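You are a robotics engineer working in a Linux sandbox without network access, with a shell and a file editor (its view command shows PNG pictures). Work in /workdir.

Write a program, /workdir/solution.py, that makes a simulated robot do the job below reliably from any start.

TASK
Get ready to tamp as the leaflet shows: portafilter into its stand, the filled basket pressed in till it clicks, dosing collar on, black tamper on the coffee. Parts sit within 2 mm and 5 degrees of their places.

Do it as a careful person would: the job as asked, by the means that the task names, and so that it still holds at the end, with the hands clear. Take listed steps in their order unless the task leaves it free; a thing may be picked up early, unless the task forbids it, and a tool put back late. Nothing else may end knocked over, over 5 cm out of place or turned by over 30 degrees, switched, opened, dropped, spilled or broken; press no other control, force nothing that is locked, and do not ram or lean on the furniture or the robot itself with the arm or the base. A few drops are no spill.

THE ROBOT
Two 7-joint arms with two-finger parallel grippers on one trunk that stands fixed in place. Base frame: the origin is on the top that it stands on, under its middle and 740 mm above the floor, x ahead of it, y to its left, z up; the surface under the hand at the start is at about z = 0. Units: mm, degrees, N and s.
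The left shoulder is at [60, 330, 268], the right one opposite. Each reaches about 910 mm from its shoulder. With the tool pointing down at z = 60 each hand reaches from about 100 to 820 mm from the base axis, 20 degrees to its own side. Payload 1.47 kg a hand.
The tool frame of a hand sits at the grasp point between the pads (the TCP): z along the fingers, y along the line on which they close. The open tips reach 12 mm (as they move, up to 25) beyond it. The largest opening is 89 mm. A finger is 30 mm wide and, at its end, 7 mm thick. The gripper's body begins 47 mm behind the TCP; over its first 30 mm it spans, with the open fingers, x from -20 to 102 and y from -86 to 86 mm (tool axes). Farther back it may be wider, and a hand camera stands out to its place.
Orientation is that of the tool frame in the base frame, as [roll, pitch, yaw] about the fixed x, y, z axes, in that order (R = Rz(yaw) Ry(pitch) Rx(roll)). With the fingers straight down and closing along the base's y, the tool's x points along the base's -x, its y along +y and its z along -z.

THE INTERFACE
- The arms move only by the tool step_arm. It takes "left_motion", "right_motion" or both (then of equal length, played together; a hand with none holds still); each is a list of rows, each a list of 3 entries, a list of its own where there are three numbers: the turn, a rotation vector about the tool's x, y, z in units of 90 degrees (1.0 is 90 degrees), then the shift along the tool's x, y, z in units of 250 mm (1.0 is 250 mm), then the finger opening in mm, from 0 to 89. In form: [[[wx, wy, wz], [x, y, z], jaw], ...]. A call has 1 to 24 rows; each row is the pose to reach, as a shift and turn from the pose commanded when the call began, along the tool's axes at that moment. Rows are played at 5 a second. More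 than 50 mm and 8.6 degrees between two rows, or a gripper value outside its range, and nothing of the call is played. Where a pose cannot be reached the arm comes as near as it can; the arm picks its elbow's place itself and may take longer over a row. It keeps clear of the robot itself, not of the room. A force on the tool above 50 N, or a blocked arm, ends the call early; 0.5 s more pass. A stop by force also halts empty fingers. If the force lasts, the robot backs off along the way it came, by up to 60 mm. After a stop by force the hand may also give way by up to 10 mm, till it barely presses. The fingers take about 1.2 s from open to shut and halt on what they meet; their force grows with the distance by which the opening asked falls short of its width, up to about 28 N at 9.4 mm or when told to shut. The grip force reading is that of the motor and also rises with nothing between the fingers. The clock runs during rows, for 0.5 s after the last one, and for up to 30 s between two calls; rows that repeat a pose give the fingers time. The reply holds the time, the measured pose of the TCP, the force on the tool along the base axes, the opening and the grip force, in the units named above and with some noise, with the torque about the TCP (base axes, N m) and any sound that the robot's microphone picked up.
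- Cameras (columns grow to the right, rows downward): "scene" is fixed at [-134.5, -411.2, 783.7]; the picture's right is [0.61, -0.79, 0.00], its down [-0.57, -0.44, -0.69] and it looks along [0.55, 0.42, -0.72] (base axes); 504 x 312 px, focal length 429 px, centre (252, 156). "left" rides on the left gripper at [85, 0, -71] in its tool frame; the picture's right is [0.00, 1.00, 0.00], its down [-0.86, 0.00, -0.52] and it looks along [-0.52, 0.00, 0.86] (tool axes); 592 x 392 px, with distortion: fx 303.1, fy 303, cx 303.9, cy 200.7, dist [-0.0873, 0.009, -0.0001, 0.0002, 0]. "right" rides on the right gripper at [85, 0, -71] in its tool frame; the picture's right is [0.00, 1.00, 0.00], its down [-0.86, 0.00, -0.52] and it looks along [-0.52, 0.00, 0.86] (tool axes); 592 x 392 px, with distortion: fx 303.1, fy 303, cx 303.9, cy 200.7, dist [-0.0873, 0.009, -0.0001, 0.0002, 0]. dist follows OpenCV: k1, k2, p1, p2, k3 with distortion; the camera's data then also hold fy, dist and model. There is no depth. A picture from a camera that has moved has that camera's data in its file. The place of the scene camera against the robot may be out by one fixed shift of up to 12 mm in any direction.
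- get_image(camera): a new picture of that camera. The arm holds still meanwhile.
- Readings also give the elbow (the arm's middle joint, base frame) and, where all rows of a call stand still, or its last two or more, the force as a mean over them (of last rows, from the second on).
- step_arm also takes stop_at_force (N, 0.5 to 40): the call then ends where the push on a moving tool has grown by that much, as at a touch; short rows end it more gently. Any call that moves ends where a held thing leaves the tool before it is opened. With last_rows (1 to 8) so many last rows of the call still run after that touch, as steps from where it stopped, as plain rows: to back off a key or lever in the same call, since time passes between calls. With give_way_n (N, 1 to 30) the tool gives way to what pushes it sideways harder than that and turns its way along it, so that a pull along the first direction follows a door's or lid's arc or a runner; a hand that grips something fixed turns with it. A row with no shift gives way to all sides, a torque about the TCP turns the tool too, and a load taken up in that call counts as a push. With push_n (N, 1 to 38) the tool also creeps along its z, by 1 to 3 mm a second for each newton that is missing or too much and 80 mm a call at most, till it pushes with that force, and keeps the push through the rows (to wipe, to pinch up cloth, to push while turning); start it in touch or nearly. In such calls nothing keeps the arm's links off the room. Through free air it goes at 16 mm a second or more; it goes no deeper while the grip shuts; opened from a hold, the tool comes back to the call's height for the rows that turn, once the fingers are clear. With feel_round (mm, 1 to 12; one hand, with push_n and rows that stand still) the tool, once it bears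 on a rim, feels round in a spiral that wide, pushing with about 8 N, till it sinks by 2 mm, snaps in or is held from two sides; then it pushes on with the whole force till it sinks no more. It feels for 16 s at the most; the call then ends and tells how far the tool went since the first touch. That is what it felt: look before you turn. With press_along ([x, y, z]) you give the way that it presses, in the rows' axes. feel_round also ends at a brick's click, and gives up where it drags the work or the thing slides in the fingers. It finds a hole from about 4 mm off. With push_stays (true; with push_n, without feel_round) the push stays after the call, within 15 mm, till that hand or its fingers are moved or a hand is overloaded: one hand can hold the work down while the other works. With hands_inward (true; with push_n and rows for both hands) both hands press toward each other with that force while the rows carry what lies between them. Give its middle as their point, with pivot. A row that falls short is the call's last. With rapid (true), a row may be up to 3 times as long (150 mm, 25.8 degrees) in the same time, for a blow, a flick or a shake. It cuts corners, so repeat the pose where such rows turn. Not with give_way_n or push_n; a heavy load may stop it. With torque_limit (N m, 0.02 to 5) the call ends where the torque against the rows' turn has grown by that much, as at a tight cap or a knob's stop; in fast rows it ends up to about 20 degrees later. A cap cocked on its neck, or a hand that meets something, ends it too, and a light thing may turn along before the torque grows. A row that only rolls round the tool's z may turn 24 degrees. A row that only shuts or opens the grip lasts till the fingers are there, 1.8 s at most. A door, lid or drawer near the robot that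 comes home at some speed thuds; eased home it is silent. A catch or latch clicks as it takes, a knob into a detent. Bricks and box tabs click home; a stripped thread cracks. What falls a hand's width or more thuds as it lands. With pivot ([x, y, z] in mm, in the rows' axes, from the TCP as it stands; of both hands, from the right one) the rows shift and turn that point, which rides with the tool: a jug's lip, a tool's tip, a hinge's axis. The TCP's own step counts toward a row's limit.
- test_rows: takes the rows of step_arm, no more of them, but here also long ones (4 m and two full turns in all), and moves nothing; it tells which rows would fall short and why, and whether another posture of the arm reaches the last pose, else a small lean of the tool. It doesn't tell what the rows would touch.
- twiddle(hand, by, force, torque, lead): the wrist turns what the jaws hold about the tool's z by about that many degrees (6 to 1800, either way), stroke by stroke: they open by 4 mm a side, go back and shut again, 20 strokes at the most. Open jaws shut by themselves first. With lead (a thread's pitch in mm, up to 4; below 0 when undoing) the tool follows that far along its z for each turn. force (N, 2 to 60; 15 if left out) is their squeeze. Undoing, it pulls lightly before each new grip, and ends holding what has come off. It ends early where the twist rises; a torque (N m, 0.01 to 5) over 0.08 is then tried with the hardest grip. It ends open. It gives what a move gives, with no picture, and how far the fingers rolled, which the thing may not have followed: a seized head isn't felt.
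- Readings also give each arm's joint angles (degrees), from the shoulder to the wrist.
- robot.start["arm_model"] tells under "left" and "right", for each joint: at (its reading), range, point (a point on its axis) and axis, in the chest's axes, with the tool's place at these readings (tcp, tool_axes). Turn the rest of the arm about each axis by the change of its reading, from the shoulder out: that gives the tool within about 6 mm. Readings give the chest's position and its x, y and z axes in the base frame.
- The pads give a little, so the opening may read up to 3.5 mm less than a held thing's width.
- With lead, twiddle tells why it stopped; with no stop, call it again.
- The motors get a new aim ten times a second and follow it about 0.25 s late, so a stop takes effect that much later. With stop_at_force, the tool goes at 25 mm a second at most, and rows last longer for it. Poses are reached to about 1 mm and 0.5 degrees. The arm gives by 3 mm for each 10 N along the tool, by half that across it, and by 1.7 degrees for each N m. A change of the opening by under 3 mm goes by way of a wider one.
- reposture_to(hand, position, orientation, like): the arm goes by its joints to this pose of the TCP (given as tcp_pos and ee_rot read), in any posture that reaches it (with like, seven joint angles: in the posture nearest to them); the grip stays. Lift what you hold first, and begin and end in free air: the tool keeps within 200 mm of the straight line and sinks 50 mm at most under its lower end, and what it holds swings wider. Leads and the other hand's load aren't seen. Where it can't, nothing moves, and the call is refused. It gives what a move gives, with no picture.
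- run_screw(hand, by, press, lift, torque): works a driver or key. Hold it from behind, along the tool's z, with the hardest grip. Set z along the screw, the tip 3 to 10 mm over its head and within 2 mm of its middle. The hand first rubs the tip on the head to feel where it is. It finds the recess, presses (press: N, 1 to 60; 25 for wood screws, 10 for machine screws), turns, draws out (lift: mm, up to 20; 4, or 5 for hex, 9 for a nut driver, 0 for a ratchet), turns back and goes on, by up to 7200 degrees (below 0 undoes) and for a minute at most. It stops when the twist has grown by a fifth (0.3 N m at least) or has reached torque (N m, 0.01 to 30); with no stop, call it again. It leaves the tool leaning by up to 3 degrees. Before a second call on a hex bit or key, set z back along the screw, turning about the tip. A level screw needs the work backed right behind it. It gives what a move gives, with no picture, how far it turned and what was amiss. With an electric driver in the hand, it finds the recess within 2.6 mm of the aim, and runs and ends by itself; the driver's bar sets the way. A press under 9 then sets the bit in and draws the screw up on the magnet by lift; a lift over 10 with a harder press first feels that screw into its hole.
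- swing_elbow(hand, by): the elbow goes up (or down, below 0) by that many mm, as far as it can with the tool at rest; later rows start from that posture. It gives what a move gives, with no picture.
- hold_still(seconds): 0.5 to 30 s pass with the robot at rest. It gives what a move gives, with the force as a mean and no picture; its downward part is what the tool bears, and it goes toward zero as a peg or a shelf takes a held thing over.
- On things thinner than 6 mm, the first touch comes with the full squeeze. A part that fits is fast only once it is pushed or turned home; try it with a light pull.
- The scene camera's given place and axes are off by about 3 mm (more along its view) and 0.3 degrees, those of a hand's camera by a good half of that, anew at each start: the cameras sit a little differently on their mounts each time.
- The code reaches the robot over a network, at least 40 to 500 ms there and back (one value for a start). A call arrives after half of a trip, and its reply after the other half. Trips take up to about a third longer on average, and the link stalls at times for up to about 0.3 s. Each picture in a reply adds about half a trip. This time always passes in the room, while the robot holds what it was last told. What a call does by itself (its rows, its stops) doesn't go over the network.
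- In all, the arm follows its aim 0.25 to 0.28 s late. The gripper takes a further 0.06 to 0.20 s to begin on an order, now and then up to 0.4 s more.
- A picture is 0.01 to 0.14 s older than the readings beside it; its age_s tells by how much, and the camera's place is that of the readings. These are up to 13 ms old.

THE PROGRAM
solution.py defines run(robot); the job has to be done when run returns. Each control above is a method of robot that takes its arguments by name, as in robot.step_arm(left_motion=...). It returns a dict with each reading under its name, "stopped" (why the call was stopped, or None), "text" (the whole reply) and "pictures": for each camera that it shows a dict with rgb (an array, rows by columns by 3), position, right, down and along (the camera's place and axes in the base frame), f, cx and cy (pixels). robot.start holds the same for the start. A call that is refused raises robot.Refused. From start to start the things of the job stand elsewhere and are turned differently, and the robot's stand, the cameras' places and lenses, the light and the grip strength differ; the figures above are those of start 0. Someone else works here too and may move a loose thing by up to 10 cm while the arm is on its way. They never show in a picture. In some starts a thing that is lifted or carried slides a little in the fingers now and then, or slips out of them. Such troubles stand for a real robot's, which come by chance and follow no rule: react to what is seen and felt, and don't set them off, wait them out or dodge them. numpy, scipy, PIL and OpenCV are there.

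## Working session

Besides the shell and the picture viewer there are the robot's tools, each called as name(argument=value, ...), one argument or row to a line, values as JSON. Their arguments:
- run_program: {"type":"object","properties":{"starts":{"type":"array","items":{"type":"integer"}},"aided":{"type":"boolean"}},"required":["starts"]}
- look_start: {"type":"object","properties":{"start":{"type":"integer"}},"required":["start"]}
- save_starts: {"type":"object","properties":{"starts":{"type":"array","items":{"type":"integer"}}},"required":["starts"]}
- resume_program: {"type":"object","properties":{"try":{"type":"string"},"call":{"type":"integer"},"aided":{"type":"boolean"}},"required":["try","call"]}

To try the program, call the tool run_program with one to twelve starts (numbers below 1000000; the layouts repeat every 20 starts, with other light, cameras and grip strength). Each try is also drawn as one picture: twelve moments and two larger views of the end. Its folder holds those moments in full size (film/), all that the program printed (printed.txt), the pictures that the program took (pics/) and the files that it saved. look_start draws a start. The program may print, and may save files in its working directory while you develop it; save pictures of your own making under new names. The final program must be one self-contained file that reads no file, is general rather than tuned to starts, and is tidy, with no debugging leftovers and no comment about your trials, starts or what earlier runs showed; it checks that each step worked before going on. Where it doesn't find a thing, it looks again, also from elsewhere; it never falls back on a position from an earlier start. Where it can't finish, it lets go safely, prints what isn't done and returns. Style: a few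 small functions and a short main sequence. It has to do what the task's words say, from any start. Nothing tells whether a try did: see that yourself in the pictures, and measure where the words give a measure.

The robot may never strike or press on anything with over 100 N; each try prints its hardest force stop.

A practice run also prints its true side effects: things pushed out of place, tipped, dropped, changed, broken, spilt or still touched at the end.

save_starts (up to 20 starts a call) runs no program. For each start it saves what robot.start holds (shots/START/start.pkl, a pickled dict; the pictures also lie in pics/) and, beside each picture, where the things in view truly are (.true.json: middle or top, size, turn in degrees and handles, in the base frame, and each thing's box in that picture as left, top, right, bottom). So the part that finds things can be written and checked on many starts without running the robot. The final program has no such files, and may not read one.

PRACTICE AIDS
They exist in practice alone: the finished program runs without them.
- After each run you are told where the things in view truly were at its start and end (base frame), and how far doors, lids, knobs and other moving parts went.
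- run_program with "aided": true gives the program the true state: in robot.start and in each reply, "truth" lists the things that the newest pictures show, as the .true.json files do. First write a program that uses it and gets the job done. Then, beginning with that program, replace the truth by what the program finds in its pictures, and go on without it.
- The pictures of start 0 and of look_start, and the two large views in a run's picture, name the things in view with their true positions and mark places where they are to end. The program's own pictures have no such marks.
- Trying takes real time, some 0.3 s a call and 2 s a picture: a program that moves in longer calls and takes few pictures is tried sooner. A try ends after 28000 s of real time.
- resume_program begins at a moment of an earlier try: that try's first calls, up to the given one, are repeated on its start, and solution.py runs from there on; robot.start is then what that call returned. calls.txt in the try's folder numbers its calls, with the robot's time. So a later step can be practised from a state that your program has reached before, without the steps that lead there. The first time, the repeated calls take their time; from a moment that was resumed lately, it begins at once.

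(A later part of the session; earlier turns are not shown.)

View /workdir/pics/a.png

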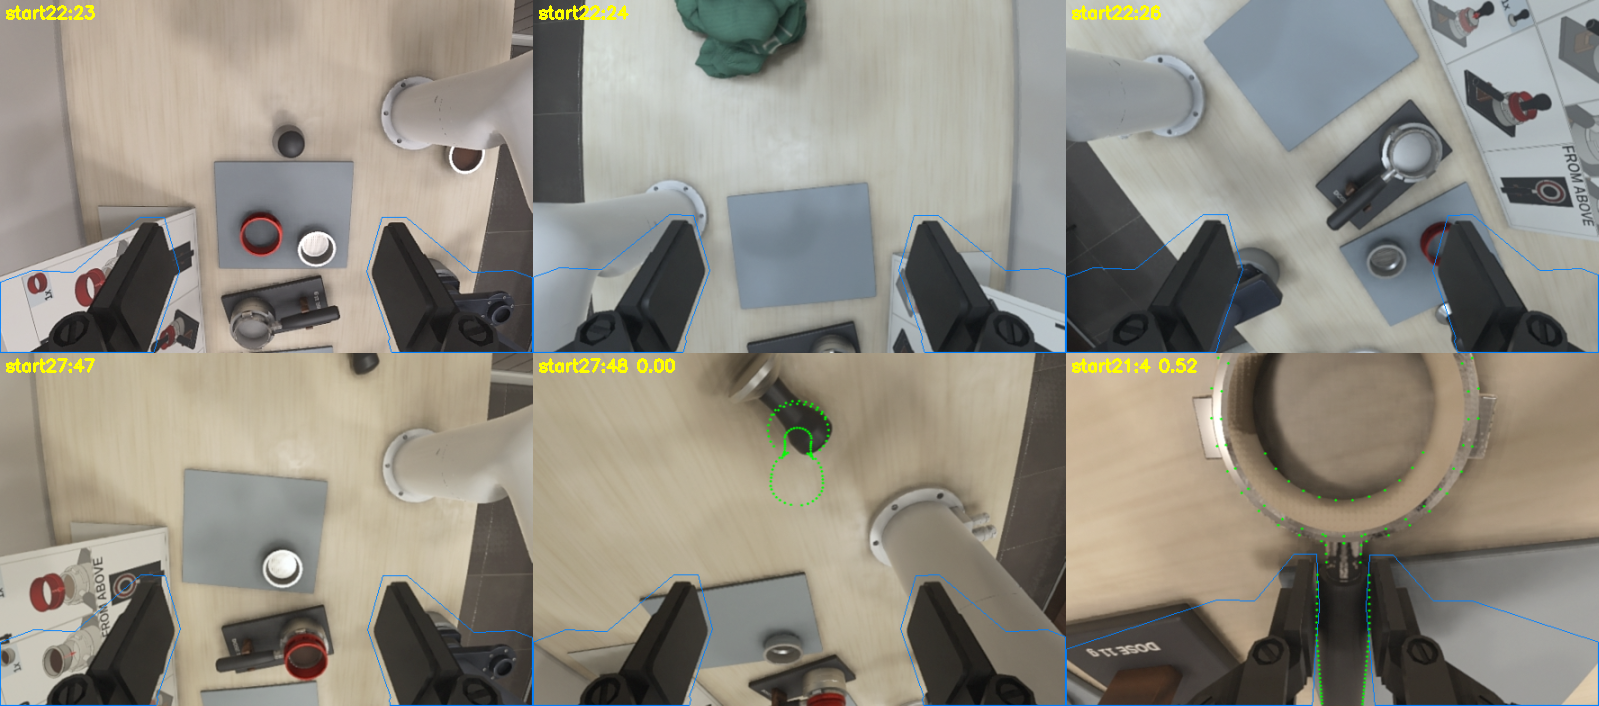

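```bash
cd /workdir; wc -l main.py; sed -n 1,420p main.py
```

```text
831 main.py
"""Gets ready to tamp: portafilter into its stand, filled basket, dosing collar, tamper.

Parts are found in the hand cameras' pictures, by colour first and then by their outlines.
Each part is measured again in the hand and is set down by touch. Lengths are in mm, angles
in degrees, and a pose is a 4 x 4 matrix. A part's origin is the middle of its foot.
"""
from contextlib import suppress
from dataclasses import dataclass
from itertools import product
from typing import Callable

import cv2
import numpy as np
from numpy.linalg import inv, norm
from scipy.interpolate import PchipInterpolator
from scipy.ndimage import grey_dilation
from scipy.optimize import least_squares
from scipy.spatial.transform import Rotation


class Setback(Exception):
    """A step did not work; it may be tried again."""


class Lost(Setback):
    """A part is not where it was thought to be."""

    def __init__(self, part, why='is no longer where it was'):
        super().__init__(f'the {part.name} {why}')
        self.part = part


# ---------------------------------------------------------------- geometry

def shift(x=0.0, y=0.0, z=0.0):
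    pose = np.eye(4)
    pose[:3, 3] = x, y, z
    return pose


def turn(x=0.0, y=0.0, z=0.0):
    pose = np.eye(4)
    pose[:3, :3] = Rotation.from_rotvec([x, y, z], degrees=True).as_matrix()
    return pose


def placed(pose, points):
    return np.asarray(points, float) @ pose[:3, :3].T + pose[:3, 3]


def turn_of(pose):
    return Rotation.from_matrix(pose[:3, :3]).as_rotvec(degrees=True)


def apart(pose, other):
    """The distance between two poses, and the angle."""
    change = inv(pose) @ other
    return norm(change[:3, 3]), norm(turn_of(change))


def heading(vector):
    return np.degrees(np.arctan2(vector[1], vector[0]))


def tilt(pose):
    return np.degrees(np.arccos(np.clip(pose[2, 2], -1, 1)))


def wrapped(angle):
    return (angle + 180) % 360 - 180


def hanging(yaw, lean=0.0):
    """The tool pointing down with its camera on the side `yaw`; a lean lifts the camera."""
    return turn(z=yaw) @ turn(x=180) @ turn(y=lean)


def ring(radius, z, middle=0.0, half=180.0):
    angles = np.radians(middle + np.linspace(-half, half, int(half / 3) + 1))
    return np.c_[radius * np.cos(angles), radius * np.sin(angles), np.full(len(angles), z)]


def line(start, end, pitch=4.0):
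    return np.linspace(start, end, int(norm(np.subtract(end, start)) / pitch) + 2)


def lattice(xs, ys, zs):
    return np.array(list(product(xs, ys, zs)), float)


def flanks(profile, eye):
    """The two silhouettes, seen from `eye`, of a body turned about z from (radius, z) pairs."""
    radius, z = np.array(profile, float).T
    shape = PchipInterpolator(z, radius)
    z = np.linspace(z[0], z[-1], 600)
    cosine = (shape(z) + shape(z, 1) * (eye[2] - z)) / max(norm(eye[:2]), 1.0)
    angle = np.arccos(np.where(abs(cosine) < 1, cosine, np.nan))
    side = np.c_[shape(z) * np.cos(angle), shape(z) * np.sin(angle), z]
    length = np.nancumsum(norm(np.diff(side, axis=0), axis=1))
    keep = (np.diff(length // 2, prepend=-1) > 0) | np.isnan(angle[1:])
    return [placed(turn(z=heading(eye)), side[1:][keep] * [1, sign, 1]) for sign in (1, -1)]


# ---------------------------------------------------------------- the parts

def stand_outline(eye):
    corners = np.array([[-150.5, -55, 0], [54.7, -55, 0], [54.7, 55, 0], [-150.5, 55, 0]])
    curves = [ring(43.7, 52.6, half=135), ring(38.3, 52.7, half=135)]
    for a, b in zip(corners, np.roll(corners, -1, axis=0)):
        faces_eye = np.cross(b - a, eye - a)[2] < 0
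        curves.append(line(a, b, 6.0) + [0, 0, 0 if faces_eye else 11.5])
    return curves


def portafilter_outline(eye):
    handle = shift(z=13.5) @ turn(y=-90)
    sides = flanks([(10.3, 57), (11.4, 75), (12.4, 95), (12.4, 157)], placed(inv(handle), eye))
    neck = flanks([(6.6, 39), (6.6, 54)], placed(inv(handle), eye))
    return [ring(34.4, 26), ring(31.85, 26), ring(31.2, 0, heading(-eye), 70),
            *(placed(handle, side) for side in sides + neck)]


def basket_outline(eye):
    return [ring(34.4, 23.8), ring(29.2, 23.9), ring(30, 5, heading(eye), 45)]


def collar_outline(eye):
    return [ring(36.4, 28), ring(33.4, 28), ring(38.3, 1.2, heading(eye), 70),
            ring(29.8, 6.5, heading(-eye), 70)]


def tamper_outline(eye):
    knob = [(12.3, 17), (11.4, 37), (13.8, 52), (19.9, 65), (20.2, 70), (20.2, 79), (19, 81.7),
            (14, 85.8), (8, 88)]
    curves = [ring(28.6, 5.5, heading(eye), 130), ring(28.6, 0, heading(eye), 60),
              ring(12.3, 17, heading(eye), 80), *flanks(knob, eye)]
    for points in curves:
        sight = points - eye
        from_knob = norm(np.cross(sight, eye - [0, 0, 73]), axis=1) / norm(sight, axis=1)
        points[(from_knob < 20) & (points[:, 2] < 60)] = np.nan
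    return curves


@dataclass(eq=False)
class Part:
    name: str
    outline: Callable      # the edges that show from an eye in the part's frame
    marks: list            # (colour, points at one height that have it)
    posts: list            # (x, radius, top) of upright cylinders that cover it
    round: bool = True
    grip: tuple = (0, 0, 0)    # the point between the pads
    depth: float = 0.0     # how far that point lies beyond the TCP
    width: float = 0.0     # the opening that it is held with
    opening: float = 89.0  # the opening that goes round it
    rim: float = 0.0       # the height of the rim that takes the next part
    seat: float = 0.0      # the height of its foot over the foot of the part below
    catch: float = 3.0     # stopped higher than this above its seat, it stands on an edge


STAND = Part(
    'tamping stand', stand_outline, round=False, rim=52.6,
    marks=[('black', lattice([-142, -120, -85, -62], [-45, -28, 28, 45], [11])),
           ('thing', lattice([-25, 0, 25, 47], [-47, -20, 20, 47], [11])),
           ('ground', np.r_[lattice(range(-140, 50, 30), [-68, 68], [4]),
                            lattice([-164, 68], [-40, 0, 40], [4])])],
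    posts=[(0, 46, 53), (-105, 24, 56), (0, 72, 12), (-50, 60, 12), (-100, 72, 12)])
PORTAFILTER = Part(
    'portafilter', portafilter_outline, round=False,
    marks=[('black', lattice(range(-152, -60, 10), [-5, 5], [14])),
           ('ground', np.r_[lattice(range(-152, -60, 15), [-22, 22], [10]),
                            lattice([-176, -12, 0, 12], [-6, 6], [10])]),
           ('edge', ring(33, 26))],
    posts=[(0, 42, 26), *((x, 15, 26) for x in range(-150, -40, 20))],
    grip=(-72, 0, 13.5), depth=14.5, width=24, opening=50, rim=26, seat=40, catch=5)
BASKET = Part(
    'filled basket', basket_outline,
    marks=[('brown', np.r_[ring(8, 17), ring(20, 17)]), ('pale', ring(38, 24))],
    posts=[(0, 35, 24)], grip=(0, 0, 23), depth=12.5, width=68, rim=24, seat=4, catch=11)
EMPTY_BASKET = Part(
    'empty basket', basket_outline,
    marks=[('pale', ring(8, 8)), ('thing', ring(20, 8)), ('edge', ring(32, 24)),
           ('ground', ring(48, 10))],
    posts=[(0, 35, 24)])
COLLAR = Part(
    'dosing collar', collar_outline,
    marks=[('red', ring(34.5, 18)), ('ground', np.r_[ring(12, 10), ring(50, 10)])],
    posts=[(0, 39, 28)], grip=(0, 0, 23), depth=13.5, width=71, rim=28, seat=17)
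TAMPER = Part(
    'tamper', tamper_outline,
    marks=[('black', np.r_[ring(6, 76), ring(15, 76)]), ('pale', ring(28, 76)),
           ('ground', ring(48, 4))],
    posts=[(0, 29, 14), (0, 24, 88)], grip=(0, 0, 73), depth=11, width=40, opening=66,
    rim=88, seat=-5, catch=7)
STACK = [STAND, PORTAFILTER, BASKET, COLLAR, TAMPER]


# ---------------------------------------------------------------- seeing

CELL = 4.0
TABLE = np.stack(np.meshgrid(np.arange(20, 580, CELL), np.arange(-600, 600, CELL), [4.0],
                             indexing='ij'), -1)[:, :, 0]
ACROSS = np.arange(-32, 32.1, 0.5)    # pixels searched across each edge
GOOD_FIT = 0.34                       # the share of an outline that must lie on edges
SLANTS = [turn(), *(turn(z=yaw) @ turn(x=12) @ turn(z=-yaw) for yaw in range(0, 360, 72))]


def ramp(values, zero, one):
    return np.clip((values - zero) / (one - zero), 0, 1)


class View:
    """A hand camera's picture, with colours relative to those of the table."""

    def __init__(self, picture, origin, table_colour):
        self.picture, self.origin = picture, origin
        self.axes = np.array([picture['right'], picture['down'], picture['along']])
        rgb = cv2.GaussianBlur(picture['rgb'].astype(np.float32), (0, 0), 0.8) + 2
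        rgb = rgb / table_colour.astype(np.float32)
        self.slopes = [cv2.Sobel(rgb, -1, *order) / 8 for order in ((1, 0), (0, 1))]
        self.clear = np.ones(rgb.shape[:2], np.float32)
        light, redness = rgb.mean(2), rgb[..., 0] / rgb[..., 1]
        pale, red = ramp(light, 0.44, 0.58), ramp(redness, 1.45, 1.8)
        warm, grey = ramp(redness, 1.1, 1.25), ramp(abs(redness - 0.945), 0.04, 0.02)
        ground = pale * (1 - grey) * (1 - warm)
        self.colours = {
            'pale': pale, 'red': cv2.dilate(red, np.ones((2, 2))),
            'black': (1 - pale) * (1 - warm), 'brown': (1 - pale) * warm * (1 - red),
            'grey': pale * grey, 'ground': ground, 'thing': 1 - ground,
            'edge': cv2.dilate(ramp(norm(np.dstack(self.slopes), axis=2), 0.03, 0.12),
                               np.ones((3, 3)))}

    def pixels(self, points):
        ray = (points - self.origin) @ self.axes.T
        flat = ray[..., :2] / np.maximum(ray[..., 2:], 1.0)
        k1, k2 = self.picture['dist'][:2]
        square = np.minimum((flat ** 2).sum(-1, keepdims=True), 2.5)
        flat = flat * (1 + k1 * square + k2 * square ** 2)
        lens = self.picture
        return flat * [lens['f'], lens['fy']] + [lens['cx'], lens['cy']]

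    @staticmethod
    def sample(image, pixels):
        return cv2.remap(image, pixels.astype(np.float32), None, cv2.INTER_LINEAR)

    def hide(self, points):
        """Leaves out of all searches what lies behind the hull of these points."""
        cv2.fillConvexPoly(self.clear, cv2.convexHull(self.pixels(points).astype(np.int32)), 0)

    def edges_near(self, segments):
        """For each segment, the edges along its normal: their strengths, and that normal."""
        ends = self.pixels(segments)
        along = ends[:, 1] - ends[:, 0]
        along /= norm(along, axis=1, keepdims=True) + 1e-9
        normal = along[:, ::-1] * [1, -1]
        path = ends.mean(1)[:, None] + ACROSS[:, None] * normal[:, None]
        slope = np.stack([self.sample(image, path) for image in self.slopes], -1)
        across, aslant = (norm(np.einsum('nscd,nd->nsc', slope, way), axis=2)
                          for way in (normal, along))
        peak = (across >= np.roll(across, 1, 1)) & (across > np.roll(across, -1, 1))
        contrast = np.maximum(across - aslant - 0.005, 0) * peak * self.sample(self.clear, path)
        return contrast / (contrast + 0.02), normal


def evidence(view, outline, pose_of, step):
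    """The edges near an outline, and how far each change of its pose moves it toward them."""
    curves = outline(placed(inv(pose_of(step)), view.origin))
    segments = np.concatenate([np.stack([c[:-1], c[1:]], 1) for c in curves])
    segments = segments[np.isfinite(segments).all((1, 2))]
    strength, normal = view.edges_near(placed(pose_of(step), segments))
    here, *moved = (view.pixels(placed(pose_of(step + change), segments.mean(1)))
                    for change in np.r_[np.zeros((1, 6)), 0.1 * np.eye(6)])
    rates = np.stack([10 * ((there - here) * normal).sum(1) for there in moved], 1)
    seen = view.sample(view.clear, here[None])[0] > 0.99
    return strength[seen], rates[seen], seen


def fit(views, outline, guess, spread, pivot=(0, 0, 0)):
    """The pose near `guess` that lays an outline on edges, and the share of it that does.

    `spread` is the doubt about x, y, z and the turns about them. The search samples poses,
    keeps the best ones and narrows in on them while it sharpens the edges.
    """
    centre, spread = placed(guess, pivot), np.array(spread, float) + 1e-3

    def pose_of(step):
        return shift(*centre + step[:3]) @ turn(*step[3:]) @ shift(*-centre) @ guess

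    random = np.random.default_rng(0)
    step, doubt = np.zeros(6), np.diag(spread ** 2)
    for blur in (3.0, 2.0, 1.4, 1.0, 0.8, 0.8):
        found = [evidence(view, outline, pose_of, step) for view in views]
        strength, rates, seen = (np.concatenate(each) for each in zip(*found))
        if seen.mean() < 0.3:
            return guess, 0.0
        bell = -0.5 * (ACROSS[None, abs(ACROSS) <= 3 * blur] / blur) ** 2
        reward = np.exp(grey_dilation(np.log(strength + 1e-6), structure=bell))
        start, rows = step, np.arange(len(reward))
        for _ in range(3):
            steps = random.multivariate_normal(step, doubt, 1500)
            columns = np.rint(2 * ((steps - start) @ rates.T - ACROSS[0])).astype(int)
            support = reward[rows, np.clip(columns, 0, len(ACROSS) - 1)].mean(1)
            best = np.argsort(0.004 * ((steps / spread) ** 2).sum(1) - support)[:75]
            doubt = (steps[best] - step).T @ (steps[best] - step) / len(best) + 0.05 * doubt
            step = steps[best].mean(0)
    return pose_of(step), support[best].mean() * min(1.0, seen.mean() / 0.6)


def measure(views, part, guess, lateral=3.0, height=3.0, slant=4.0):
    spread = [lateral, lateral, height, slant, slant, 0 if part.round else 0.7 * lateral]
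    return fit(views, part.outline, guess, spread, part.grip if part.width else (-45, 0, 20))


def colour_shares(view, part, pose):
    """For each of the part's marks, the share of its points in view that have its colour."""
    shares = []
    for colour, points in part.marks:
        pixels = view.pixels(placed(pose, points))[None]
        clear = view.sample(view.clear, pixels)
        shares.append((clear * view.sample(view.colours[colour], pixels)).sum() / (clear.sum() + 0.1))
    return shares


def likely_poses(view, part):
    """The few places on the table whose colours match the part best, level and slanting."""
    yaws, grip = [0] if part.round else range(0, 360, 6), np.array(part.grip)
    scores, reach = np.zeros((len(yaws), *TABLE.shape[:2])), 46
    for colour, points in part.marks:
        pixels = view.pixels(TABLE + [0, 0, points[0, 2]])
        clear = view.sample(view.clear, pixels)
        plan = clear * view.sample(view.colours[colour], pixels) + 0.3 * (1 - clear)
        for score, yaw in zip(scores, yaws):
            kernel = np.zeros((2 * reach + 1, 2 * reach + 1), np.float32)
            cells = np.rint(placed(turn(z=yaw), points)[:, :2] / CELL).astype(int) + reach
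            np.add.at(kernel, tuple(cells.T), 1 / len(points) / len(part.marks))
            score += cv2.filter2D(plan, -1, kernel, borderType=cv2.BORDER_CONSTANT)
    for _ in range(3):
        k, i, j = np.unravel_index(scores.argmax(), scores.shape)
        if scores[k, i, j] < 0.6:
            return
        for slant in SLANTS if part.round else SLANTS[:1]:
            yield shift(*TABLE[i, j] + grip) @ slant @ shift(*-grip) @ turn(z=yaws[k])
        scores[:, norm(TABLE - TABLE[i, j], axis=2) < 40] = 0


def recognise(view, part, guess):
    """The part's pose near a rough guess, and a score: 0 if outline or colours are wrong."""
    if part is STAND:
        pose, support = measure([view], part, shift(z=-guess[2, 3]) @ guess, 4, 1, 0)
    else:
        pose, support = measure([view], part, guess, 3.5, 3, 5 if part.round else 3)
    shares = colour_shares(view, part, pose)
    if support < GOOD_FIT or shares[0] < 0.65:
        return pose, 0.0
    return pose, support + np.mean(shares) - 0.012 * tilt(pose)


def search(views, parts):
    """The poses of those parts that show; each place goes to the part that matches it best."""
    found = {}
    matches = [(part, *recognise(view, part, guess))
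               for view, part in product(views, parts) for guess in likely_poses(view, part)]
    for part, pose, score in sorted(matches, key=lambda match: -match[2]):
        if score > 1.1 and all(norm((pose - other)[:2, 3]) > 52 for other in found.values()):
            found.setdefault(part, pose)
    return found


# ---------------------------------------------------------------- the arms

SHOULDER = np.array([60.0, 330.0])
OPEN = 89.0
REST = (330, 480, 340, 90, 15)


def tip_reach(opening):
    """How far the fingertips reach beyond the TCP."""
    return np.interp(opening, [0, 20, 35, 58, 68, 89], [24.4, 25.4, 24.7, 21.7, 19.4, 12.4])


def finger_hulls(opening):
    """Point sets in the tool frame whose hulls cover the fingers and their links."""
    inner, tip = opening / 2, tip_reach(opening)
    finger = np.r_[lattice([-16, 16], [inner - 1, inner + 9], [tip]),
                   lattice([-16, 18], [inner - 1, inner + 20], [tip - 36])]
    links = np.r_[lattice([-18, 20], [inner - 1, inner + 30], [tip - 32]),
                  lattice([-20, 26], [inner - 1, 105], [-50])]
    return [hull * [1, sign, 1] for hull in (finger, links) for sign in (1, -1)]


def open_finger_outline(_eye):
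    edges = [([15, 47.5, 10.6], [15, 51, 10.6]), ([11, 44.4, 10.6], [-11, 44.4, 10.6]),
             ([-14.2, 44.4, 8], [-14.2, 44.4, -18]), ([15, 52.1, 9], [15, 52.1, 0])]
    return [line(a, b, 1.0) * [1, sign, 1] for a, b in edges for sign in (1, -1)]


class Arm:
    """One arm with its hand and camera; `load` and `in_hand` tell what it holds, and how."""

    def __init__(self, robot, side):
        self.robot, self.side, self.sign = robot, side, 1 if side == 'left' else -1
        self.model = {k: np.array(v, float) for k, v in robot.start['arm_model'][side].items()}
        self.chest = shift(*robot.start['chest position'])
        self.mount, self.table_colour = np.array([85.0, 0.0, -71.0]), None
        self.jaw, self.load, self.in_hand, self.clicked = OPEN, None, None, False
        self.note(robot.start)
        self.told = self.took_at = self.pose

    def note(self, reply):
        self.pose = shift(*reply[f'{self.side}_tcp_pos'])
        self.pose[:3, :3] = Rotation.from_euler(
            'xyz', reply[f'{self.side}_ee_rot'], degrees=True).as_matrix()
        self.width = reply[f'{self.side}_grip_width']
        sound = reply.get('text', '').partition('heard:')[2].partition('\n')[0]
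        self.clicked |= 'snap' in sound or 'click' in sound
        return reply

    def mind_load(self):
        if self.load and self.width < self.load.width - 12:
            part, self.load = self.load, None
            raise Lost(part, 'is not in the hand')
```

```bash
cd /workdir; sed -n 420,900p main.py
```

```text
            raise Lost(part, 'is not in the hand')

    def tool_at(self, joints):
        model, pose = self.model, self.chest
        turns = Rotation.from_rotvec(model['axis'] * (joints - model['at'])[:, None], True)
        for rotation, point in zip(turns.as_matrix(), model['point']):
            pose = pose @ np.r_[np.c_[rotation, point - rotation @ point], [[0, 0, 0, 1]]]
        return pose @ np.r_[np.c_[model['tool_axes'].T, model['tcp']], [[0, 0, 0, 1]]]

    def bearing(self, pose):
        """Direction and distance of the wrist from the shoulder, and the last joint's angle."""
        wrist = placed(pose, [0, 0, -258])[:2] - SHOULDER * [1, self.sign]
        return heading(wrist), norm(wrist), self.sign * wrapped(heading(pose[:, 0]) - heading(wrist))

    def posture(self, pose, swivel):
        """Joint angles for a pose with the elbow swung by about `swivel`, or None."""
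        def miss(joints):
            error = inv(pose) @ self.tool_at(joints)
            return np.r_[error[:3, 3], 5 * turn_of(error), 0.1 * (joints[2] - swivel)]

        direction, _, roll = self.bearing(pose)
        low, high = self.model['range'].T + [[8], [-8]]
        guess = np.clip([-self.sign * direction, -10, swivel, 120, 0, 60, roll], low + 1, high - 1)
        best = least_squares(miss, guess, bounds=(low, high), max_nfev=40)
        return best.x.tolist() if norm(best.fun[:6]) < 2 else None

    def travel(self, pose):
        """Goes by the joints, through free air."""
        angles = Rotation.from_matrix(pose[:3, :3]).as_euler('xyz', degrees=True).tolist()
        postures = filter(None, (self.posture(pose, swivel) for swivel in (0, -30, 30, -60, 60)))
        while self.told is not pose:
            joints = next(postures, None)
            if joints is None:
                raise Setback(f'the {self.side} arm cannot get there')
            with suppress(self.robot.Refused):
                self.note(self.robot.reposture_to(hand=self.side, position=pose[:3, 3].tolist(),
                                                  orientation=angles, like=joints))
                self.told = pose if apart(self.pose, pose)[0] < 6 else self.pose
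                self.mind_load()

    def rows(self, pose, pace):
        """One call's rows toward a pose, `pace` mm apart, and the pose that they lead to."""
        change = inv(self.told) @ pose
        way, angle = change[:3, 3], turn_of(change)
        count = int(1 + max(norm(way) / pace, norm(angle) / 4))
        shares = np.arange(1, min(count, 24) + 1) / count
        rows = [[(k * angle / 90).tolist(), (k * way / 250).tolist(), self.jaw] for k in shares]
        return ({f'{self.side}_motion': rows},
                self.told @ shift(*shares[-1] * way) @ turn(*shares[-1] * angle))

    def reaches(self, pose):
        return 'every row is in reach' in self.robot.test_rows(**self.rows(pose, 20)[0])['text']

    def glide(self, pose, touch=None, pace=15.0):
        """Goes in a straight line; returns whether a push (of `touch` N) stopped it."""
        guard = {'stop_at_force': touch} if touch else {}
        for _ in range(5):
            motion, end = self.rows(pose, pace)
            stopped = self.note(self.robot.step_arm(**motion, **guard))['stopped']
            if stopped or apart(self.pose, end)[0] > 6:
                way = end[:3, 3] - self.told[:3, 3]
                share = (self.pose - self.told)[:3, 3] @ way / (way @ way + 1e-9)
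                end = shift(*self.told[:3, 3] + share * way - self.pose[:3, 3]) @ self.pose
                end = end if apart(self.pose, end)[0] < 2 else self.pose
            self.told = end
            self.mind_load()
            if stopped and 'force' in stopped:
                return True
            if np.allclose(end, pose):
                break
        return False

    def feel_in(self):
        """Feels round on the edge that the load stands on, till it sinks in."""
        down = (self.told[:3, :3].T @ [0, 0, -1]).tolist()
        still = {f'{self.side}_motion': [[[0, 0, 0], [0, 0, 0], self.jaw]] * 3}
        self.note(self.robot.step_arm(**still, push_n=4, feel_round=3, press_along=down))
        self.told = self.pose
        self.mind_load()

    def rise(self, height):
        self.glide(shift(z=height) @ self.told)

    def set_jaw(self, opening):
        self.jaw = float(opening)
        self.glide(self.told)

    def picture(self):
        self.note(self.robot.hold_still(seconds=0.5))
        self.mind_load()
        return self.robot.get_image(camera=self.side)['pictures'][self.side]

    def look(self):
        view = View(self.picture(), placed(self.pose, self.mount), self.table_colour)
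        for hull in finger_hulls(self.width):
            view.hide(placed(self.pose, hull))
        return view

    def calibrate(self):
        """Takes the table's colour, and the camera's place from where the open fingers show."""
        picture = self.picture()
        self.table_colour = np.median(picture['rgb'][:220, 100:500].reshape(-1, 3), axis=0)
        view = View(picture, placed(self.pose, self.mount), self.table_colour)
        fingers, support = fit([view], open_finger_outline, self.pose, [2, 2, 2, 0, 0, 0])
        if support > GOOD_FIT:
            self.mount = self.mount - (inv(self.pose) @ fingers)[:3, 3]

    def station(self, x, y, z, yaw, lean):
        """A pose that is given for the left arm and mirrored for the right one."""
        return shift(x, self.sign * y, z) @ hanging(self.sign * yaw, lean)

    def withdraw(self):
        """Rises clear of all things and goes to rest at its own side."""
        if self.told[2, 3] < 225:
            self.rise(230 - self.told[2, 3])
        if self.load is None and self.jaw != OPEN:
            self.set_jaw(OPEN)
        if not np.allclose(self.told, self.station(*REST)):
            self.travel(self.station(*REST))


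# ---------------------------------------------------------------- finding and choosing

LOOKOUTS = [(310, 255, 390, 90, 19), (300, 380, 380, 90, 28), (260, 130, 350, 60, 15),
            (390, 300, 350, 120, 15)]
FIXED_POSTS = [(60, 330, 50, 300), (60, -330, 50, 300), (60, 330, 66, 14), (60, -330, 66, 14),
               (0, 0, 55, 300), (0, 0, 5000, 8)]


def survey(arms, scene, part, first):
    """Looks over the table with the free hands, from place after place, till all is found."""
    step, loads = STACK.index(part), [arm.load for arm in arms]
    loose = [each for each in [EMPTY_BASKET, *STACK[step:]] if each not in loads]
    for arm in arms:
        arm.withdraw()
    for lookout in LOOKOUTS[first:] + LOOKOUTS[:first]:
        views = []
        for arm in (arm for arm in arms if arm.load is None):
            arm.travel(arm.station(*lookout))
            views.append(arm.look())
            arm.withdraw()
        found = search(views, [STAND, *loose])
        scene.update({each: found[each] for each in loose if each in found})
        if STAND in found and STAND not in scene:
            scene[STAND] = found[STAND]
            for each in STACK[1:step]:
                scene[each] = seat_of(each, scene)
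        if all(each in scene for each in STACK):
            return
    for each in (STAND, part):
        if each not in scene:
            raise Lost(each, 'is nowhere to be seen')


def seat_of(part, scene):
    below = scene[STACK[STACK.index(part) - 1]]
    return shift(*below[:3, 3] + [0, 0, part.seat]) @ turn(z=heading(below[:, 0]))


def hand_points(opening):
    inner, tip = opening / 2, tip_reach(opening)
    finger = np.r_[lattice([-15, 0, 15], [inner + 7], [tip, tip - 18]),
                   lattice([-18, 18], [inner + 24], [tip - 36]),
                   lattice([-20, 20], [inner + 42], [-47])]
    camera = lattice([40, 70, 102], [-48, -24, 0, 24, 48], [-47, -77])
    return np.r_[finger, finger * [1, -1, 1], camera]


def awkwardness(arm, tool, part, scene):
    """The cost of a tool pose: nearness to things, a cramped arm and a lean all count."""
    posts = np.array(FIXED_POSTS + [
        (*placed(pose, [x, 0, top])[:2], radius, pose[2, 3] + top)
        for other, pose in scene.items() if other is not part for x, radius, top in other.posts])
    points = placed(tool, hand_points(part.opening))
    gaps = np.maximum(norm(points[:, None, :2] - posts[:, :2], axis=2) - posts[:, 2],
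                      points[:, None, 2] - posts[:, 3]).min(0)
    leaflet = (max(440, tool[0, 3] + 25) + 0.5 * points[:, 2] - points[:, 0]).min()
    _, distance, roll = arm.bearing(tool)
    return ((np.maximum(14 - np.append(gaps, leaflet), 0) ** 2).sum()
            + max(198 - distance, 0) ** 2 + max(225 - distance, 0) + 3 * max(abs(roll) - 130, 0)
            + 3 * tilt(tool @ turn(x=180)) + 0.1 * norm(turn_of(inv(arm.pose) @ tool)))


def choose_grasp(arm, part, scene, failed):
    """The handiest tool pose on the part, in the part's frame; unlike those that failed."""
    turns = (product(range(0, 360, 15), range(-28, 17, 4), [0]) if part.round
             else product([0], range(-12, 21, 4), range(-24, 25, 6)))

    def cost(grasp):
        tool = scene[part] @ grasp
        alike = sum(max(0, 30 - norm(turn_of(inv(other) @ tool))) for other in failed)
        return awkwardness(arm, tool, part, scene) + 10 * alike

    return min((shift(*part.grip) @ hanging(yaw, lean) @ turn(x=roll) @ shift(z=-part.depth)
                for yaw, lean, roll in turns), key=cost)


# ---------------------------------------------------------------- picking up

def hover_over(arm, part, scene, failed):
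    """Brings the hand over the part, wherever it now is; returns the grasp and the view."""
    for _ in range(6):
        grasp = choose_grasp(arm, part, scene, failed)
        expected = scene[part]
        try:
            arm.travel(shift(z=125) @ expected @ grasp)
        except Setback:
            failed.append(expected @ grasp)
            continue
        view = arm.look()
        scene[part], score = recognise(view, part, expected)
        if not score:
            scene[part] = search([view], [part, EMPTY_BASKET]).get(part)
            if scene[part] is None:
                raise Lost(part)
        distance, angle = apart(expected, scene[part])
        if distance < 15 and angle < 6:
            if arm.reaches(scene[part] @ grasp):
                return grasp, view
            failed.append(scene[part] @ grasp)
    raise Setback(f'no way to get at the {part.name}')


def check_hold(arm):
    """Measures how the load lies in the hand now; returns the view, with the load hidden."""
    part, view = arm.load, arm.look()
    pose, support = measure([view], part, arm.pose @ arm.in_hand, 2.5, 3, 4)
    if support < GOOD_FIT:
        raise Setback(f'cannot see how the {part.name} lies in the hand')
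    arm.in_hand = inv(arm.pose) @ pose
    for x, radius, top in part.posts:
        view.hide(placed(pose @ shift(x), np.r_[ring(radius, 0), ring(radius, top)]))
    return view


def pick(arm, part, scene, failed):
    grasp, far_view = hover_over(arm, part, scene, failed)
    arm.jaw = part.opening
    if arm.glide(scene[part] @ grasp @ shift(z=-38), touch=5):
        failed.append(scene[part] @ grasp)
        raise Setback(f'something is in the way over the {part.name}')
    near_view = arm.look()
    if measure([near_view], part, scene[part], 2, 2, 2)[1] < GOOD_FIT:
        raise Lost(part)
    scene[part], _ = measure([far_view, near_view], part, scene[part], 2, 2, 3)
    tool = scene[part] @ grasp
    if arm.glide(tool, touch=4):
        if apart(arm.pose, tool)[0] > 6:
            failed.append(tool)
            raise Setback(f'the fingers met something beside the {part.name}')
        arm.rise(3)
    arm.set_jaw(0)
    arm.load, arm.in_hand = part, inv(arm.pose) @ scene[part]
    arm.took_at, arm.clicked = arm.told, False
    check_hold(arm)
    arm.rise(15)
    check_hold(arm)
    arm.rise(125 - (arm.pose @ arm.in_hand)[2, 3])


# ---------------------------------------------------------------- setting down

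NUDGES = [(0, 0), *(placed(turn(z=angle), [radius, 0, 0])[:2] for radius in (1.1, 2.1)
                    for angle in (0, 120, 240, 60, 180, 300))]


def aim(arm, part, scene):
    """Looks at the seat past the held part; returns the pose that the part is to get."""
    below, seat = STACK[STACK.index(part) - 1], seat_of(part, scene)
    spin = min((turn(z=yaw) for yaw in (range(0, 360, 15) if part.round else [0])),
               key=lambda spin: awkwardness(arm, seat @ spin @ inv(arm.in_hand), part,
                                            {k: v for k, v in scene.items() if k not in STACK}))
    tool = seat @ spin @ inv(arm.in_hand)
    side = np.sign(tool[1, 1]) * -arm.sign
    sight = [55, 0, arm.in_hand[2, 3] + 68] if part.round else [20, 180 * side, 165]
    arm.travel(shift(*placed(scene[below], [0, 0, below.rim]) - placed(tool, sight)) @ tool)
    pose, support = measure([check_hold(arm)], below, scene[below], 4, 1, 0)
    if support < GOOD_FIT:
        raise Lost(STAND)
    scene[below] = pose
    return seat_of(part, scene) @ spin


def lower(arm, part, seat):
    """Lowers the held part into its seat; where it catches on an edge, tries beside it."""
    def tool_for(pose, height):
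        return shift(z=height) @ pose @ inv(arm.in_hand)

    def height():
        return (arm.pose @ arm.in_hand)[2, 3] - seat[2, 3]

    entry = STACK[STACK.index(part) - 1].rim - part.seat + 7
    arm.glide(tool_for(seat, entry + 25), touch=6)
    arm.glide(tool_for(seat, entry), touch=6)
    for nudge in NUDGES:
        check_hold(arm)
        arm.glide(tool_for(shift(*nudge) @ seat, entry), touch=6)
        if not arm.glide(tool_for(shift(*nudge) @ seat, -5), touch=2.5, pace=1.2):
            raise Lost(STAND)
        if part is TAMPER and part.catch < height() < 22:
            arm.feel_in()
        if height() < part.catch:
            arm.glide(shift(z=-5 - height()) @ arm.told, touch=4, pace=1.2)
            check_hold(arm)
            if height() < part.catch and tilt(arm.pose @ arm.in_hand) < 5:
                return
        arm.rise(entry - min(0.0, height()) - (arm.told @ arm.in_hand)[2, 3] + seat[2, 3])
    raise Setback(f'the {part.name} does not go home')


def let_go(arm):
    if arm.load:
        arm.load = None
        arm.set_jaw(min(OPEN, arm.width + 22))
    arm.glide(arm.told @ shift(z=-45))
    arm.set_jaw(OPEN)


def inspect(arm, part, scene, seat):
    """Checks that the part, let go, sits in its seat."""
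    view = arm.look()
    pose, support = measure([view], part, seat, 2.5, 3, 3)
    if support < GOOD_FIT or colour_shares(view, part, pose)[0] < 0.5:
        raise Lost(part, 'is not in its place')
    scene[part] = pose
    if apart(pose, seat)[0] > 4.5 or tilt(pose) > 6:
        raise Setback(f'the {part.name} does not sit right')
    scene[part] = shift(*pose[:2, 3], seat[2, 3]) @ turn(z=heading(pose[:, 0]))


def press_till_click(arm, scene):
    """Presses on the basket's rim with both fingertips."""
    opening = 57
    on_rim = (shift(*placed(scene[BASKET], [0, 0, BASKET.rim + tip_reach(opening)]))
              @ hanging(heading(arm.pose[:, 0])))
    arm.jaw = opening
    for force in (4, 8, 14):
        if arm.clicked:
            break
        arm.glide(shift(z=15) @ on_rim)
        arm.glide(shift(z=-6) @ on_rim, touch=force)
    arm.glide(shift(z=30) @ on_rim)
    arm.set_jaw(OPEN)
    if not arm.clicked:
        raise Setback('the basket did not click')


def put(arm, part, scene):
    seat = aim(arm, part, scene)
    try:
        lower(arm, part, seat)
    except Lost:
        if arm.load:    # else it has slipped, and may have dropped into its seat
            raise
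    let_go(arm)
    if part is BASKET:
        inspect(arm, part, scene, seat)
        press_till_click(arm, scene)
    inspect(arm, part, scene, seat)


def put_back(arm):
    """Sets the load down where it was taken."""
    arm.rise(max(0.0, 230 - arm.told[2, 3]))
    arm.travel(shift(z=130) @ arm.took_at)
    arm.glide(arm.took_at, touch=3)
    let_go(arm)


# ---------------------------------------------------------------- the job

def install(arms, part, scene):
    """Puts one part in its place, with fresh tries after a setback; returns whether it is there."""
    scene.pop(part, None)
    failed = []
    for attempt in range(9):
        try:
            arm = next((each for each in arms if each.load), None)
            if arm and attempt % 3 == 0:    # another grip may do better
                failed.append(arm.took_at)
                put_back(arm)
            if part not in scene or STAND not in scene:
                survey(arms, scene, part, attempt // 2 % len(LOOKOUTS))
            if not (arm and arm.load):
                for each in arms:
                    each.withdraw()
                arm = arms[0] if scene[part][1, 3] > 0 else arms[1]
                pick(arm, part, scene, failed)
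            put(arm, part, scene)
            return True
        except Setback as setback:
            print(f'{part.name}: {setback}')
            if isinstance(setback, Lost):
                scene.pop(setback.part, None)
    return False


def run(robot):
    arms, scene, to_do = [Arm(robot, 'left'), Arm(robot, 'right')], {}, STACK[1:]
    with suppress(Setback, robot.Refused):
        for arm in arms:
            arm.withdraw()
            arm.calibrate()
        while to_do and install(arms, to_do[0], scene):
            to_do.pop(0)
    for arm in arms:
        with suppress(Setback, robot.Refused):
            if arm.load:
                put_back(arm)
        with suppress(Setback, robot.Refused):
            arm.withdraw()
    print('Not done: ' + ', '.join(part.name for part in to_do) if to_do else 'Ready to tamp.')
```

```bash
cd /workdir; cp main.py solution.py; cp main.py dev/main_v2.py; cat dev/hooks.py; cat dev/build.sh; cat dev/sum.py; cat dev/lg.sh; cat dev/exp_head.py
```

```text
# ======== development harness ========
import pickle as _pk, time as _time, traceback as _tb, sys as _sys
_LOG = open('log.txt', 'w'); _REC = []; _ST = dict(truth=[], n=0, pics=0)
np.set_printoptions(precision=1, suppress=True, linewidth=200)
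_NAMES = {'tamping stand': (STAND, 47.7, 28), 'bottomless portafilter': (PORTAFILTER, 65, 13), 'filled coffee basket': (BASKET, 0, 12), 'empty filter basket': (EMPTY_BASKET, 0, 12), 'dosing collar': (COLLAR, 0, 14), 'black tamper': (TAMPER, 0, 44)}
def _log(*a): print(*a, file=_LOG, flush=True)
def _err(part, pose, truth):
    for t in truth:
        if t['name'] in _NAMES and _NAMES[t['name']][0] is part:
            _, off, h = _NAMES[t['name']]
            return np.r_[placed(pose, [-off, 0, h]) - t['centre'], 0 if part.round else wrapped(heading(pose[:, 0]) - t['yaw'] - 90), tilt(pose) - t['tilt']]
class _Robot:
    def __init__(s, r):
        s._r, s._t = r, _time.time() + 1500; s.start, s.Refused = r.start, r.Refused
    def __getattr__(s, name):
        def call(**kw):
            _ST['n'] += 1
            if _ST['n'] > 900 or _time.time() > s._t: raise SystemExit('GUARD')
            who = [f.name for f in _tb.extract_stack()[:-1] if f.filename == __file__ and f.name not in ('run', '_run', 'install', '<module>')][-4:]
            try: r = getattr(s._r, name)(**kw)
            except s.Refused as e:
                _log(_ST['n'], name, 'REFUSED', str(e)[:150], np.round(kw.get('position', 0)), np.round(kw.get('like', 0))); raise
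            if 'truth' in r and name == 'get_image': _ST['truth'] = r['truth']
            side = kw.get('hand') or ('left' if 'left_motion' in kw else 'right' if 'right_motion' in kw else None)
            extra = [l[:160] for l in r['text'].split('\n') if not l.startswith(('stopped in', 'left_', 'right_', 'chest', 'clock', 'truth', 'left joints', 'right joints'))]
            if name == 'test_rows': _log(_ST['n'], 'test_rows', r['text'][:200])
            elif side: _log(_ST['n'], r['clock'], '.'.join(who), side[0], r[side + '_tcp_pos'], r[side + '_ee_rot'], 'F', r[side + '_force'], 'w', r[side + '_grip_width'], 'J', np.round(r[side + '_joint angles']).astype(int).tolist() if name == 'reposture_to' else '', (r['stopped'] or '')[:70], extra or '')
            elif name == 'hold_still' and extra: _log(_ST['n'], extra)
            return r
        return call
_look0, _measure0, _search0, _cal0 = Arm.look, measure, search, Arm.calibrate
def _look(self):
    v = _look0(self); v.id = len(_REC); v.truth = _ST['truth']
    _REC.append(dict(picture=v.picture, origin=v.origin, white=self.table_colour, pose=self.pose, width=self.width, side=self.side, truth=v.truth, clear=v.clear.astype(np.uint8), who=_sys._getframe(1).f_code.co_name, fits=[], call=_ST['n']))
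    return v
def _note_fit(views, part, guess, pose, sup, who):
    v = views[-1]; _REC[v.id]['clear'] = v.clear.astype(np.uint8)
    _REC[v.id]['fits'].append(dict(part=part.name, guess=guess, pose=pose, sup=sup, who=who, views=[x.id for x in views]))
    _log('   FIT', who, [x.id for x in views], part.name, f'{sup:.2f}', pose[:3, 3], f'tilt {tilt(pose):.1f}', 'moved', np.round(apart(pose, guess), 1), 'ERR', _err(part, pose, v.truth))
def _caller(): return [f.name for f in _tb.extract_stack()[:-2] if not f.name.startswith('<')][-1]
def measure(views, part, guess, *a, **k):
    pose, sup = _measure0(views, part, guess, *a, **k); who = _caller()
    if who not in ('search', 'recognise'): _note_fit(views, part, guess, pose, sup, who)
    return pose, sup
_recognise0 = recognise
def recognise(view, part, guess):
    pose, sup = _recognise0(view, part, guess); who = _caller()
    if who != 'search': _note_fit([view], part, guess, pose, sup, who)
    return pose, sup
def search(views, parts):
    found = _search0(views, parts); truth = [t for v in views for t in v.truth]
    for part in parts:
        pose = found.get(part)
        _log('   SEARCH', [x.id for x in views], part.name, *([None] if pose is None else (pose[:3, 3], 'ERR', _err(part, pose, truth))))
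    return found
def _cal(self):
    _cal0(self); _log('   CAL', self.side, self.mount, self.table_colour)
Arm.look, Arm.calibrate = _look, _cal
_run, _print = run, print
def print(*a, **k):
    _print(*a, **k)
    if 'file' not in k: _print('!!!', *a, file=_LOG, flush=True)
def run(robot):
    try: _run(_Robot(robot))
    finally: _pk.dump(_REC, open('rec.pkl', 'wb'))
#!/bin/sh
cd /workdir; cat main.py dev/hooks.py > solution.py; python3 -c "import solution" && rm -f log.txt
import sys,glob,re
for run in sorted(r for a in sys.argv[1:] for r in glob.glob('runs/'+a)):
    L=open(run+'/log.txt').read().split('\n')
    tries={}
    for l in L:
        m=re.match(r'   FIT check_hold \[\d+\] (.*?) 0',l)
        if m: tries[m[1][:4]]=tries.get(m[1][:4],0)+1
    touches=[l.split()[0]+':'+l.split()[2] for l in L if 'force on the tool' in l and not re.search('lower|press_till',l)]
    print(run[5:],'calls',[l.split()[:2] for l in L if re.match(r'\d+ \d',l)][-1],'holds',list(tries.values()),'feel',sum('feel_in' in l for l in L),'touch',touches,[l[4:] for l in L if l.startswith('!!!') and 'Ready' not in l], 'OK' if any('Ready' in l for l in L) else 'FAIL')
#!/bin/sh
# lg.sh run pattern before after
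grep -v -E "survey\.|SEARCH|withdraw|CAL" runs/$1/log.txt | sed -e 's/ J  */ /; s/stopped in row \([0-9]*\) ([a-z]* hand): the/STOP\1/; s/force on the tool changed.*muc.\? /touch /; s/\.glide//; s/, /,/g' | grep -m${5:-1} -B${3:-20} -A${4:-0} -E "$2" | cut -c1-170

import pickle as _pk, time as _time
np.set_printoptions(precision=2, suppress=True, linewidth=200)
class Guard:
    def __init__(s, robot, calls=300, seconds=400):
        s._r, s._n, s._t = robot, calls, _time.time() + seconds
        s.start, s.Refused = dict(robot.start), robot.Refused
        s.start.setdefault('arm_model', MODEL)
    def __getattr__(s, name):
        s._n -= 1
        if s._n < 0 or _time.time() > s._t: raise SystemExit('GUARD')
        return getattr(s._r, name)
def say(arm, r, tag=''):
    arm.note(r); s = arm.side
    print(tag, r['clock'], r[s + '_tcp_pos'], r[s + '_ee_rot'], 'F', r[s + '_force'], 'T', r[s + '_ft_torque'], 'w', r[s + '_grip_width'], (r['stopped'] or '')[:150], [l for l in r['text'].split('\n') if not l.startswith(('stopped in', 'left_', 'right_', 'chest', 'clock', 'truth', 'left joints', 'right joints'))] or '')
def tell(arm, *keys):
    r = arm.robot.get_image(camera=arm.side)
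    for t in r.get('truth', []):
        if any(k in t['name'] for k in keys) and 'board' not in t['name']: print('   TRUE', t['name'][:12], t['centre'], t['yaw'], t['tilt'], t['foot_top_z'])
MODEL = {'left': {'at': [39.77, -13.23, -1.73, 109.77, -0.4, 83.46, -141.85], 'range': [[-175.0, 175.0], [-116.0, 118.0], [-175.0, 175.0], [-3.0, 181.0], [-175.0, 175.0], [-95.0, 178.0], [-175.0, 175.0]], 'point': [[60.0, 330.0, 0.0], [60.0, 330.0, 0.0], [8.5, 372.9, 285.3], [48.7, 341.4, 297.3], [323.7, 126.3, 335.2], [323.7, 126.3, 335.2], [383.4, 79.4, 238.2]], 'axis': [[0.0, 0.0, -1.0], [0.6397, 0.7686, 0.0], [0.1759, -0.1464, -0.9735], [0.6168, 0.7871, -0.0069], [-0.7815, 0.6135, 0.114], [0.6175, 0.7866, 0.0], [0.0, 0.0, 1.0]], 'slides': [False, False, False, False, False, False, False], 'tcp': [383.4, 79.4, 88.4], 'tool_axes': [[-1.0, -0.0004, 0.0001], [-0.0004, 1.0, 0.0], [0.0, 0.0, -1.0]]}, 'right': {'at': [70.94, -47.29, -42.22, 132.45, -29.67, 86.73, -138.87], 'range': [[-175.0, 175.0], [-116.0, 118.0], [-175.0, 175.0], [-3.0, 181.0], [-175.0, 175.0], [-95.0, 178.0], [-175.0, 175.0]], 'point': [[60.0, -330.0, 0.0], [60.0, -330.0, 0.0], [-10.3, -533.5, 198.8], [31.7, -520.1, 227.4], [317.2, -321.3, 275.3], [317.2, -321.3, 275.3], [374.5, -271.3, 178.4]], 'axis': [[0.0, 0.0, 1.0], [-0.9452, 0.3265, 0.0], [-0.2399, -0.6945, 0.6783], [-0.5511, 0.6727, 0.4938], [0.7516, 0.6572, -0.0563], [-0.6582, 0.7528, -0.0005], [0.0009, 0.0001, -1.0]], 'slides': [False, False, False, False, False, False, False], 'tcp': [374.6, -271.3, 28.6], 'tool_axes': [[-1.0, -0.0007, -0.0009], [-0.0007, 1.0, 0.0001], [0.0009, 0.0001, -1.0]]}}
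```

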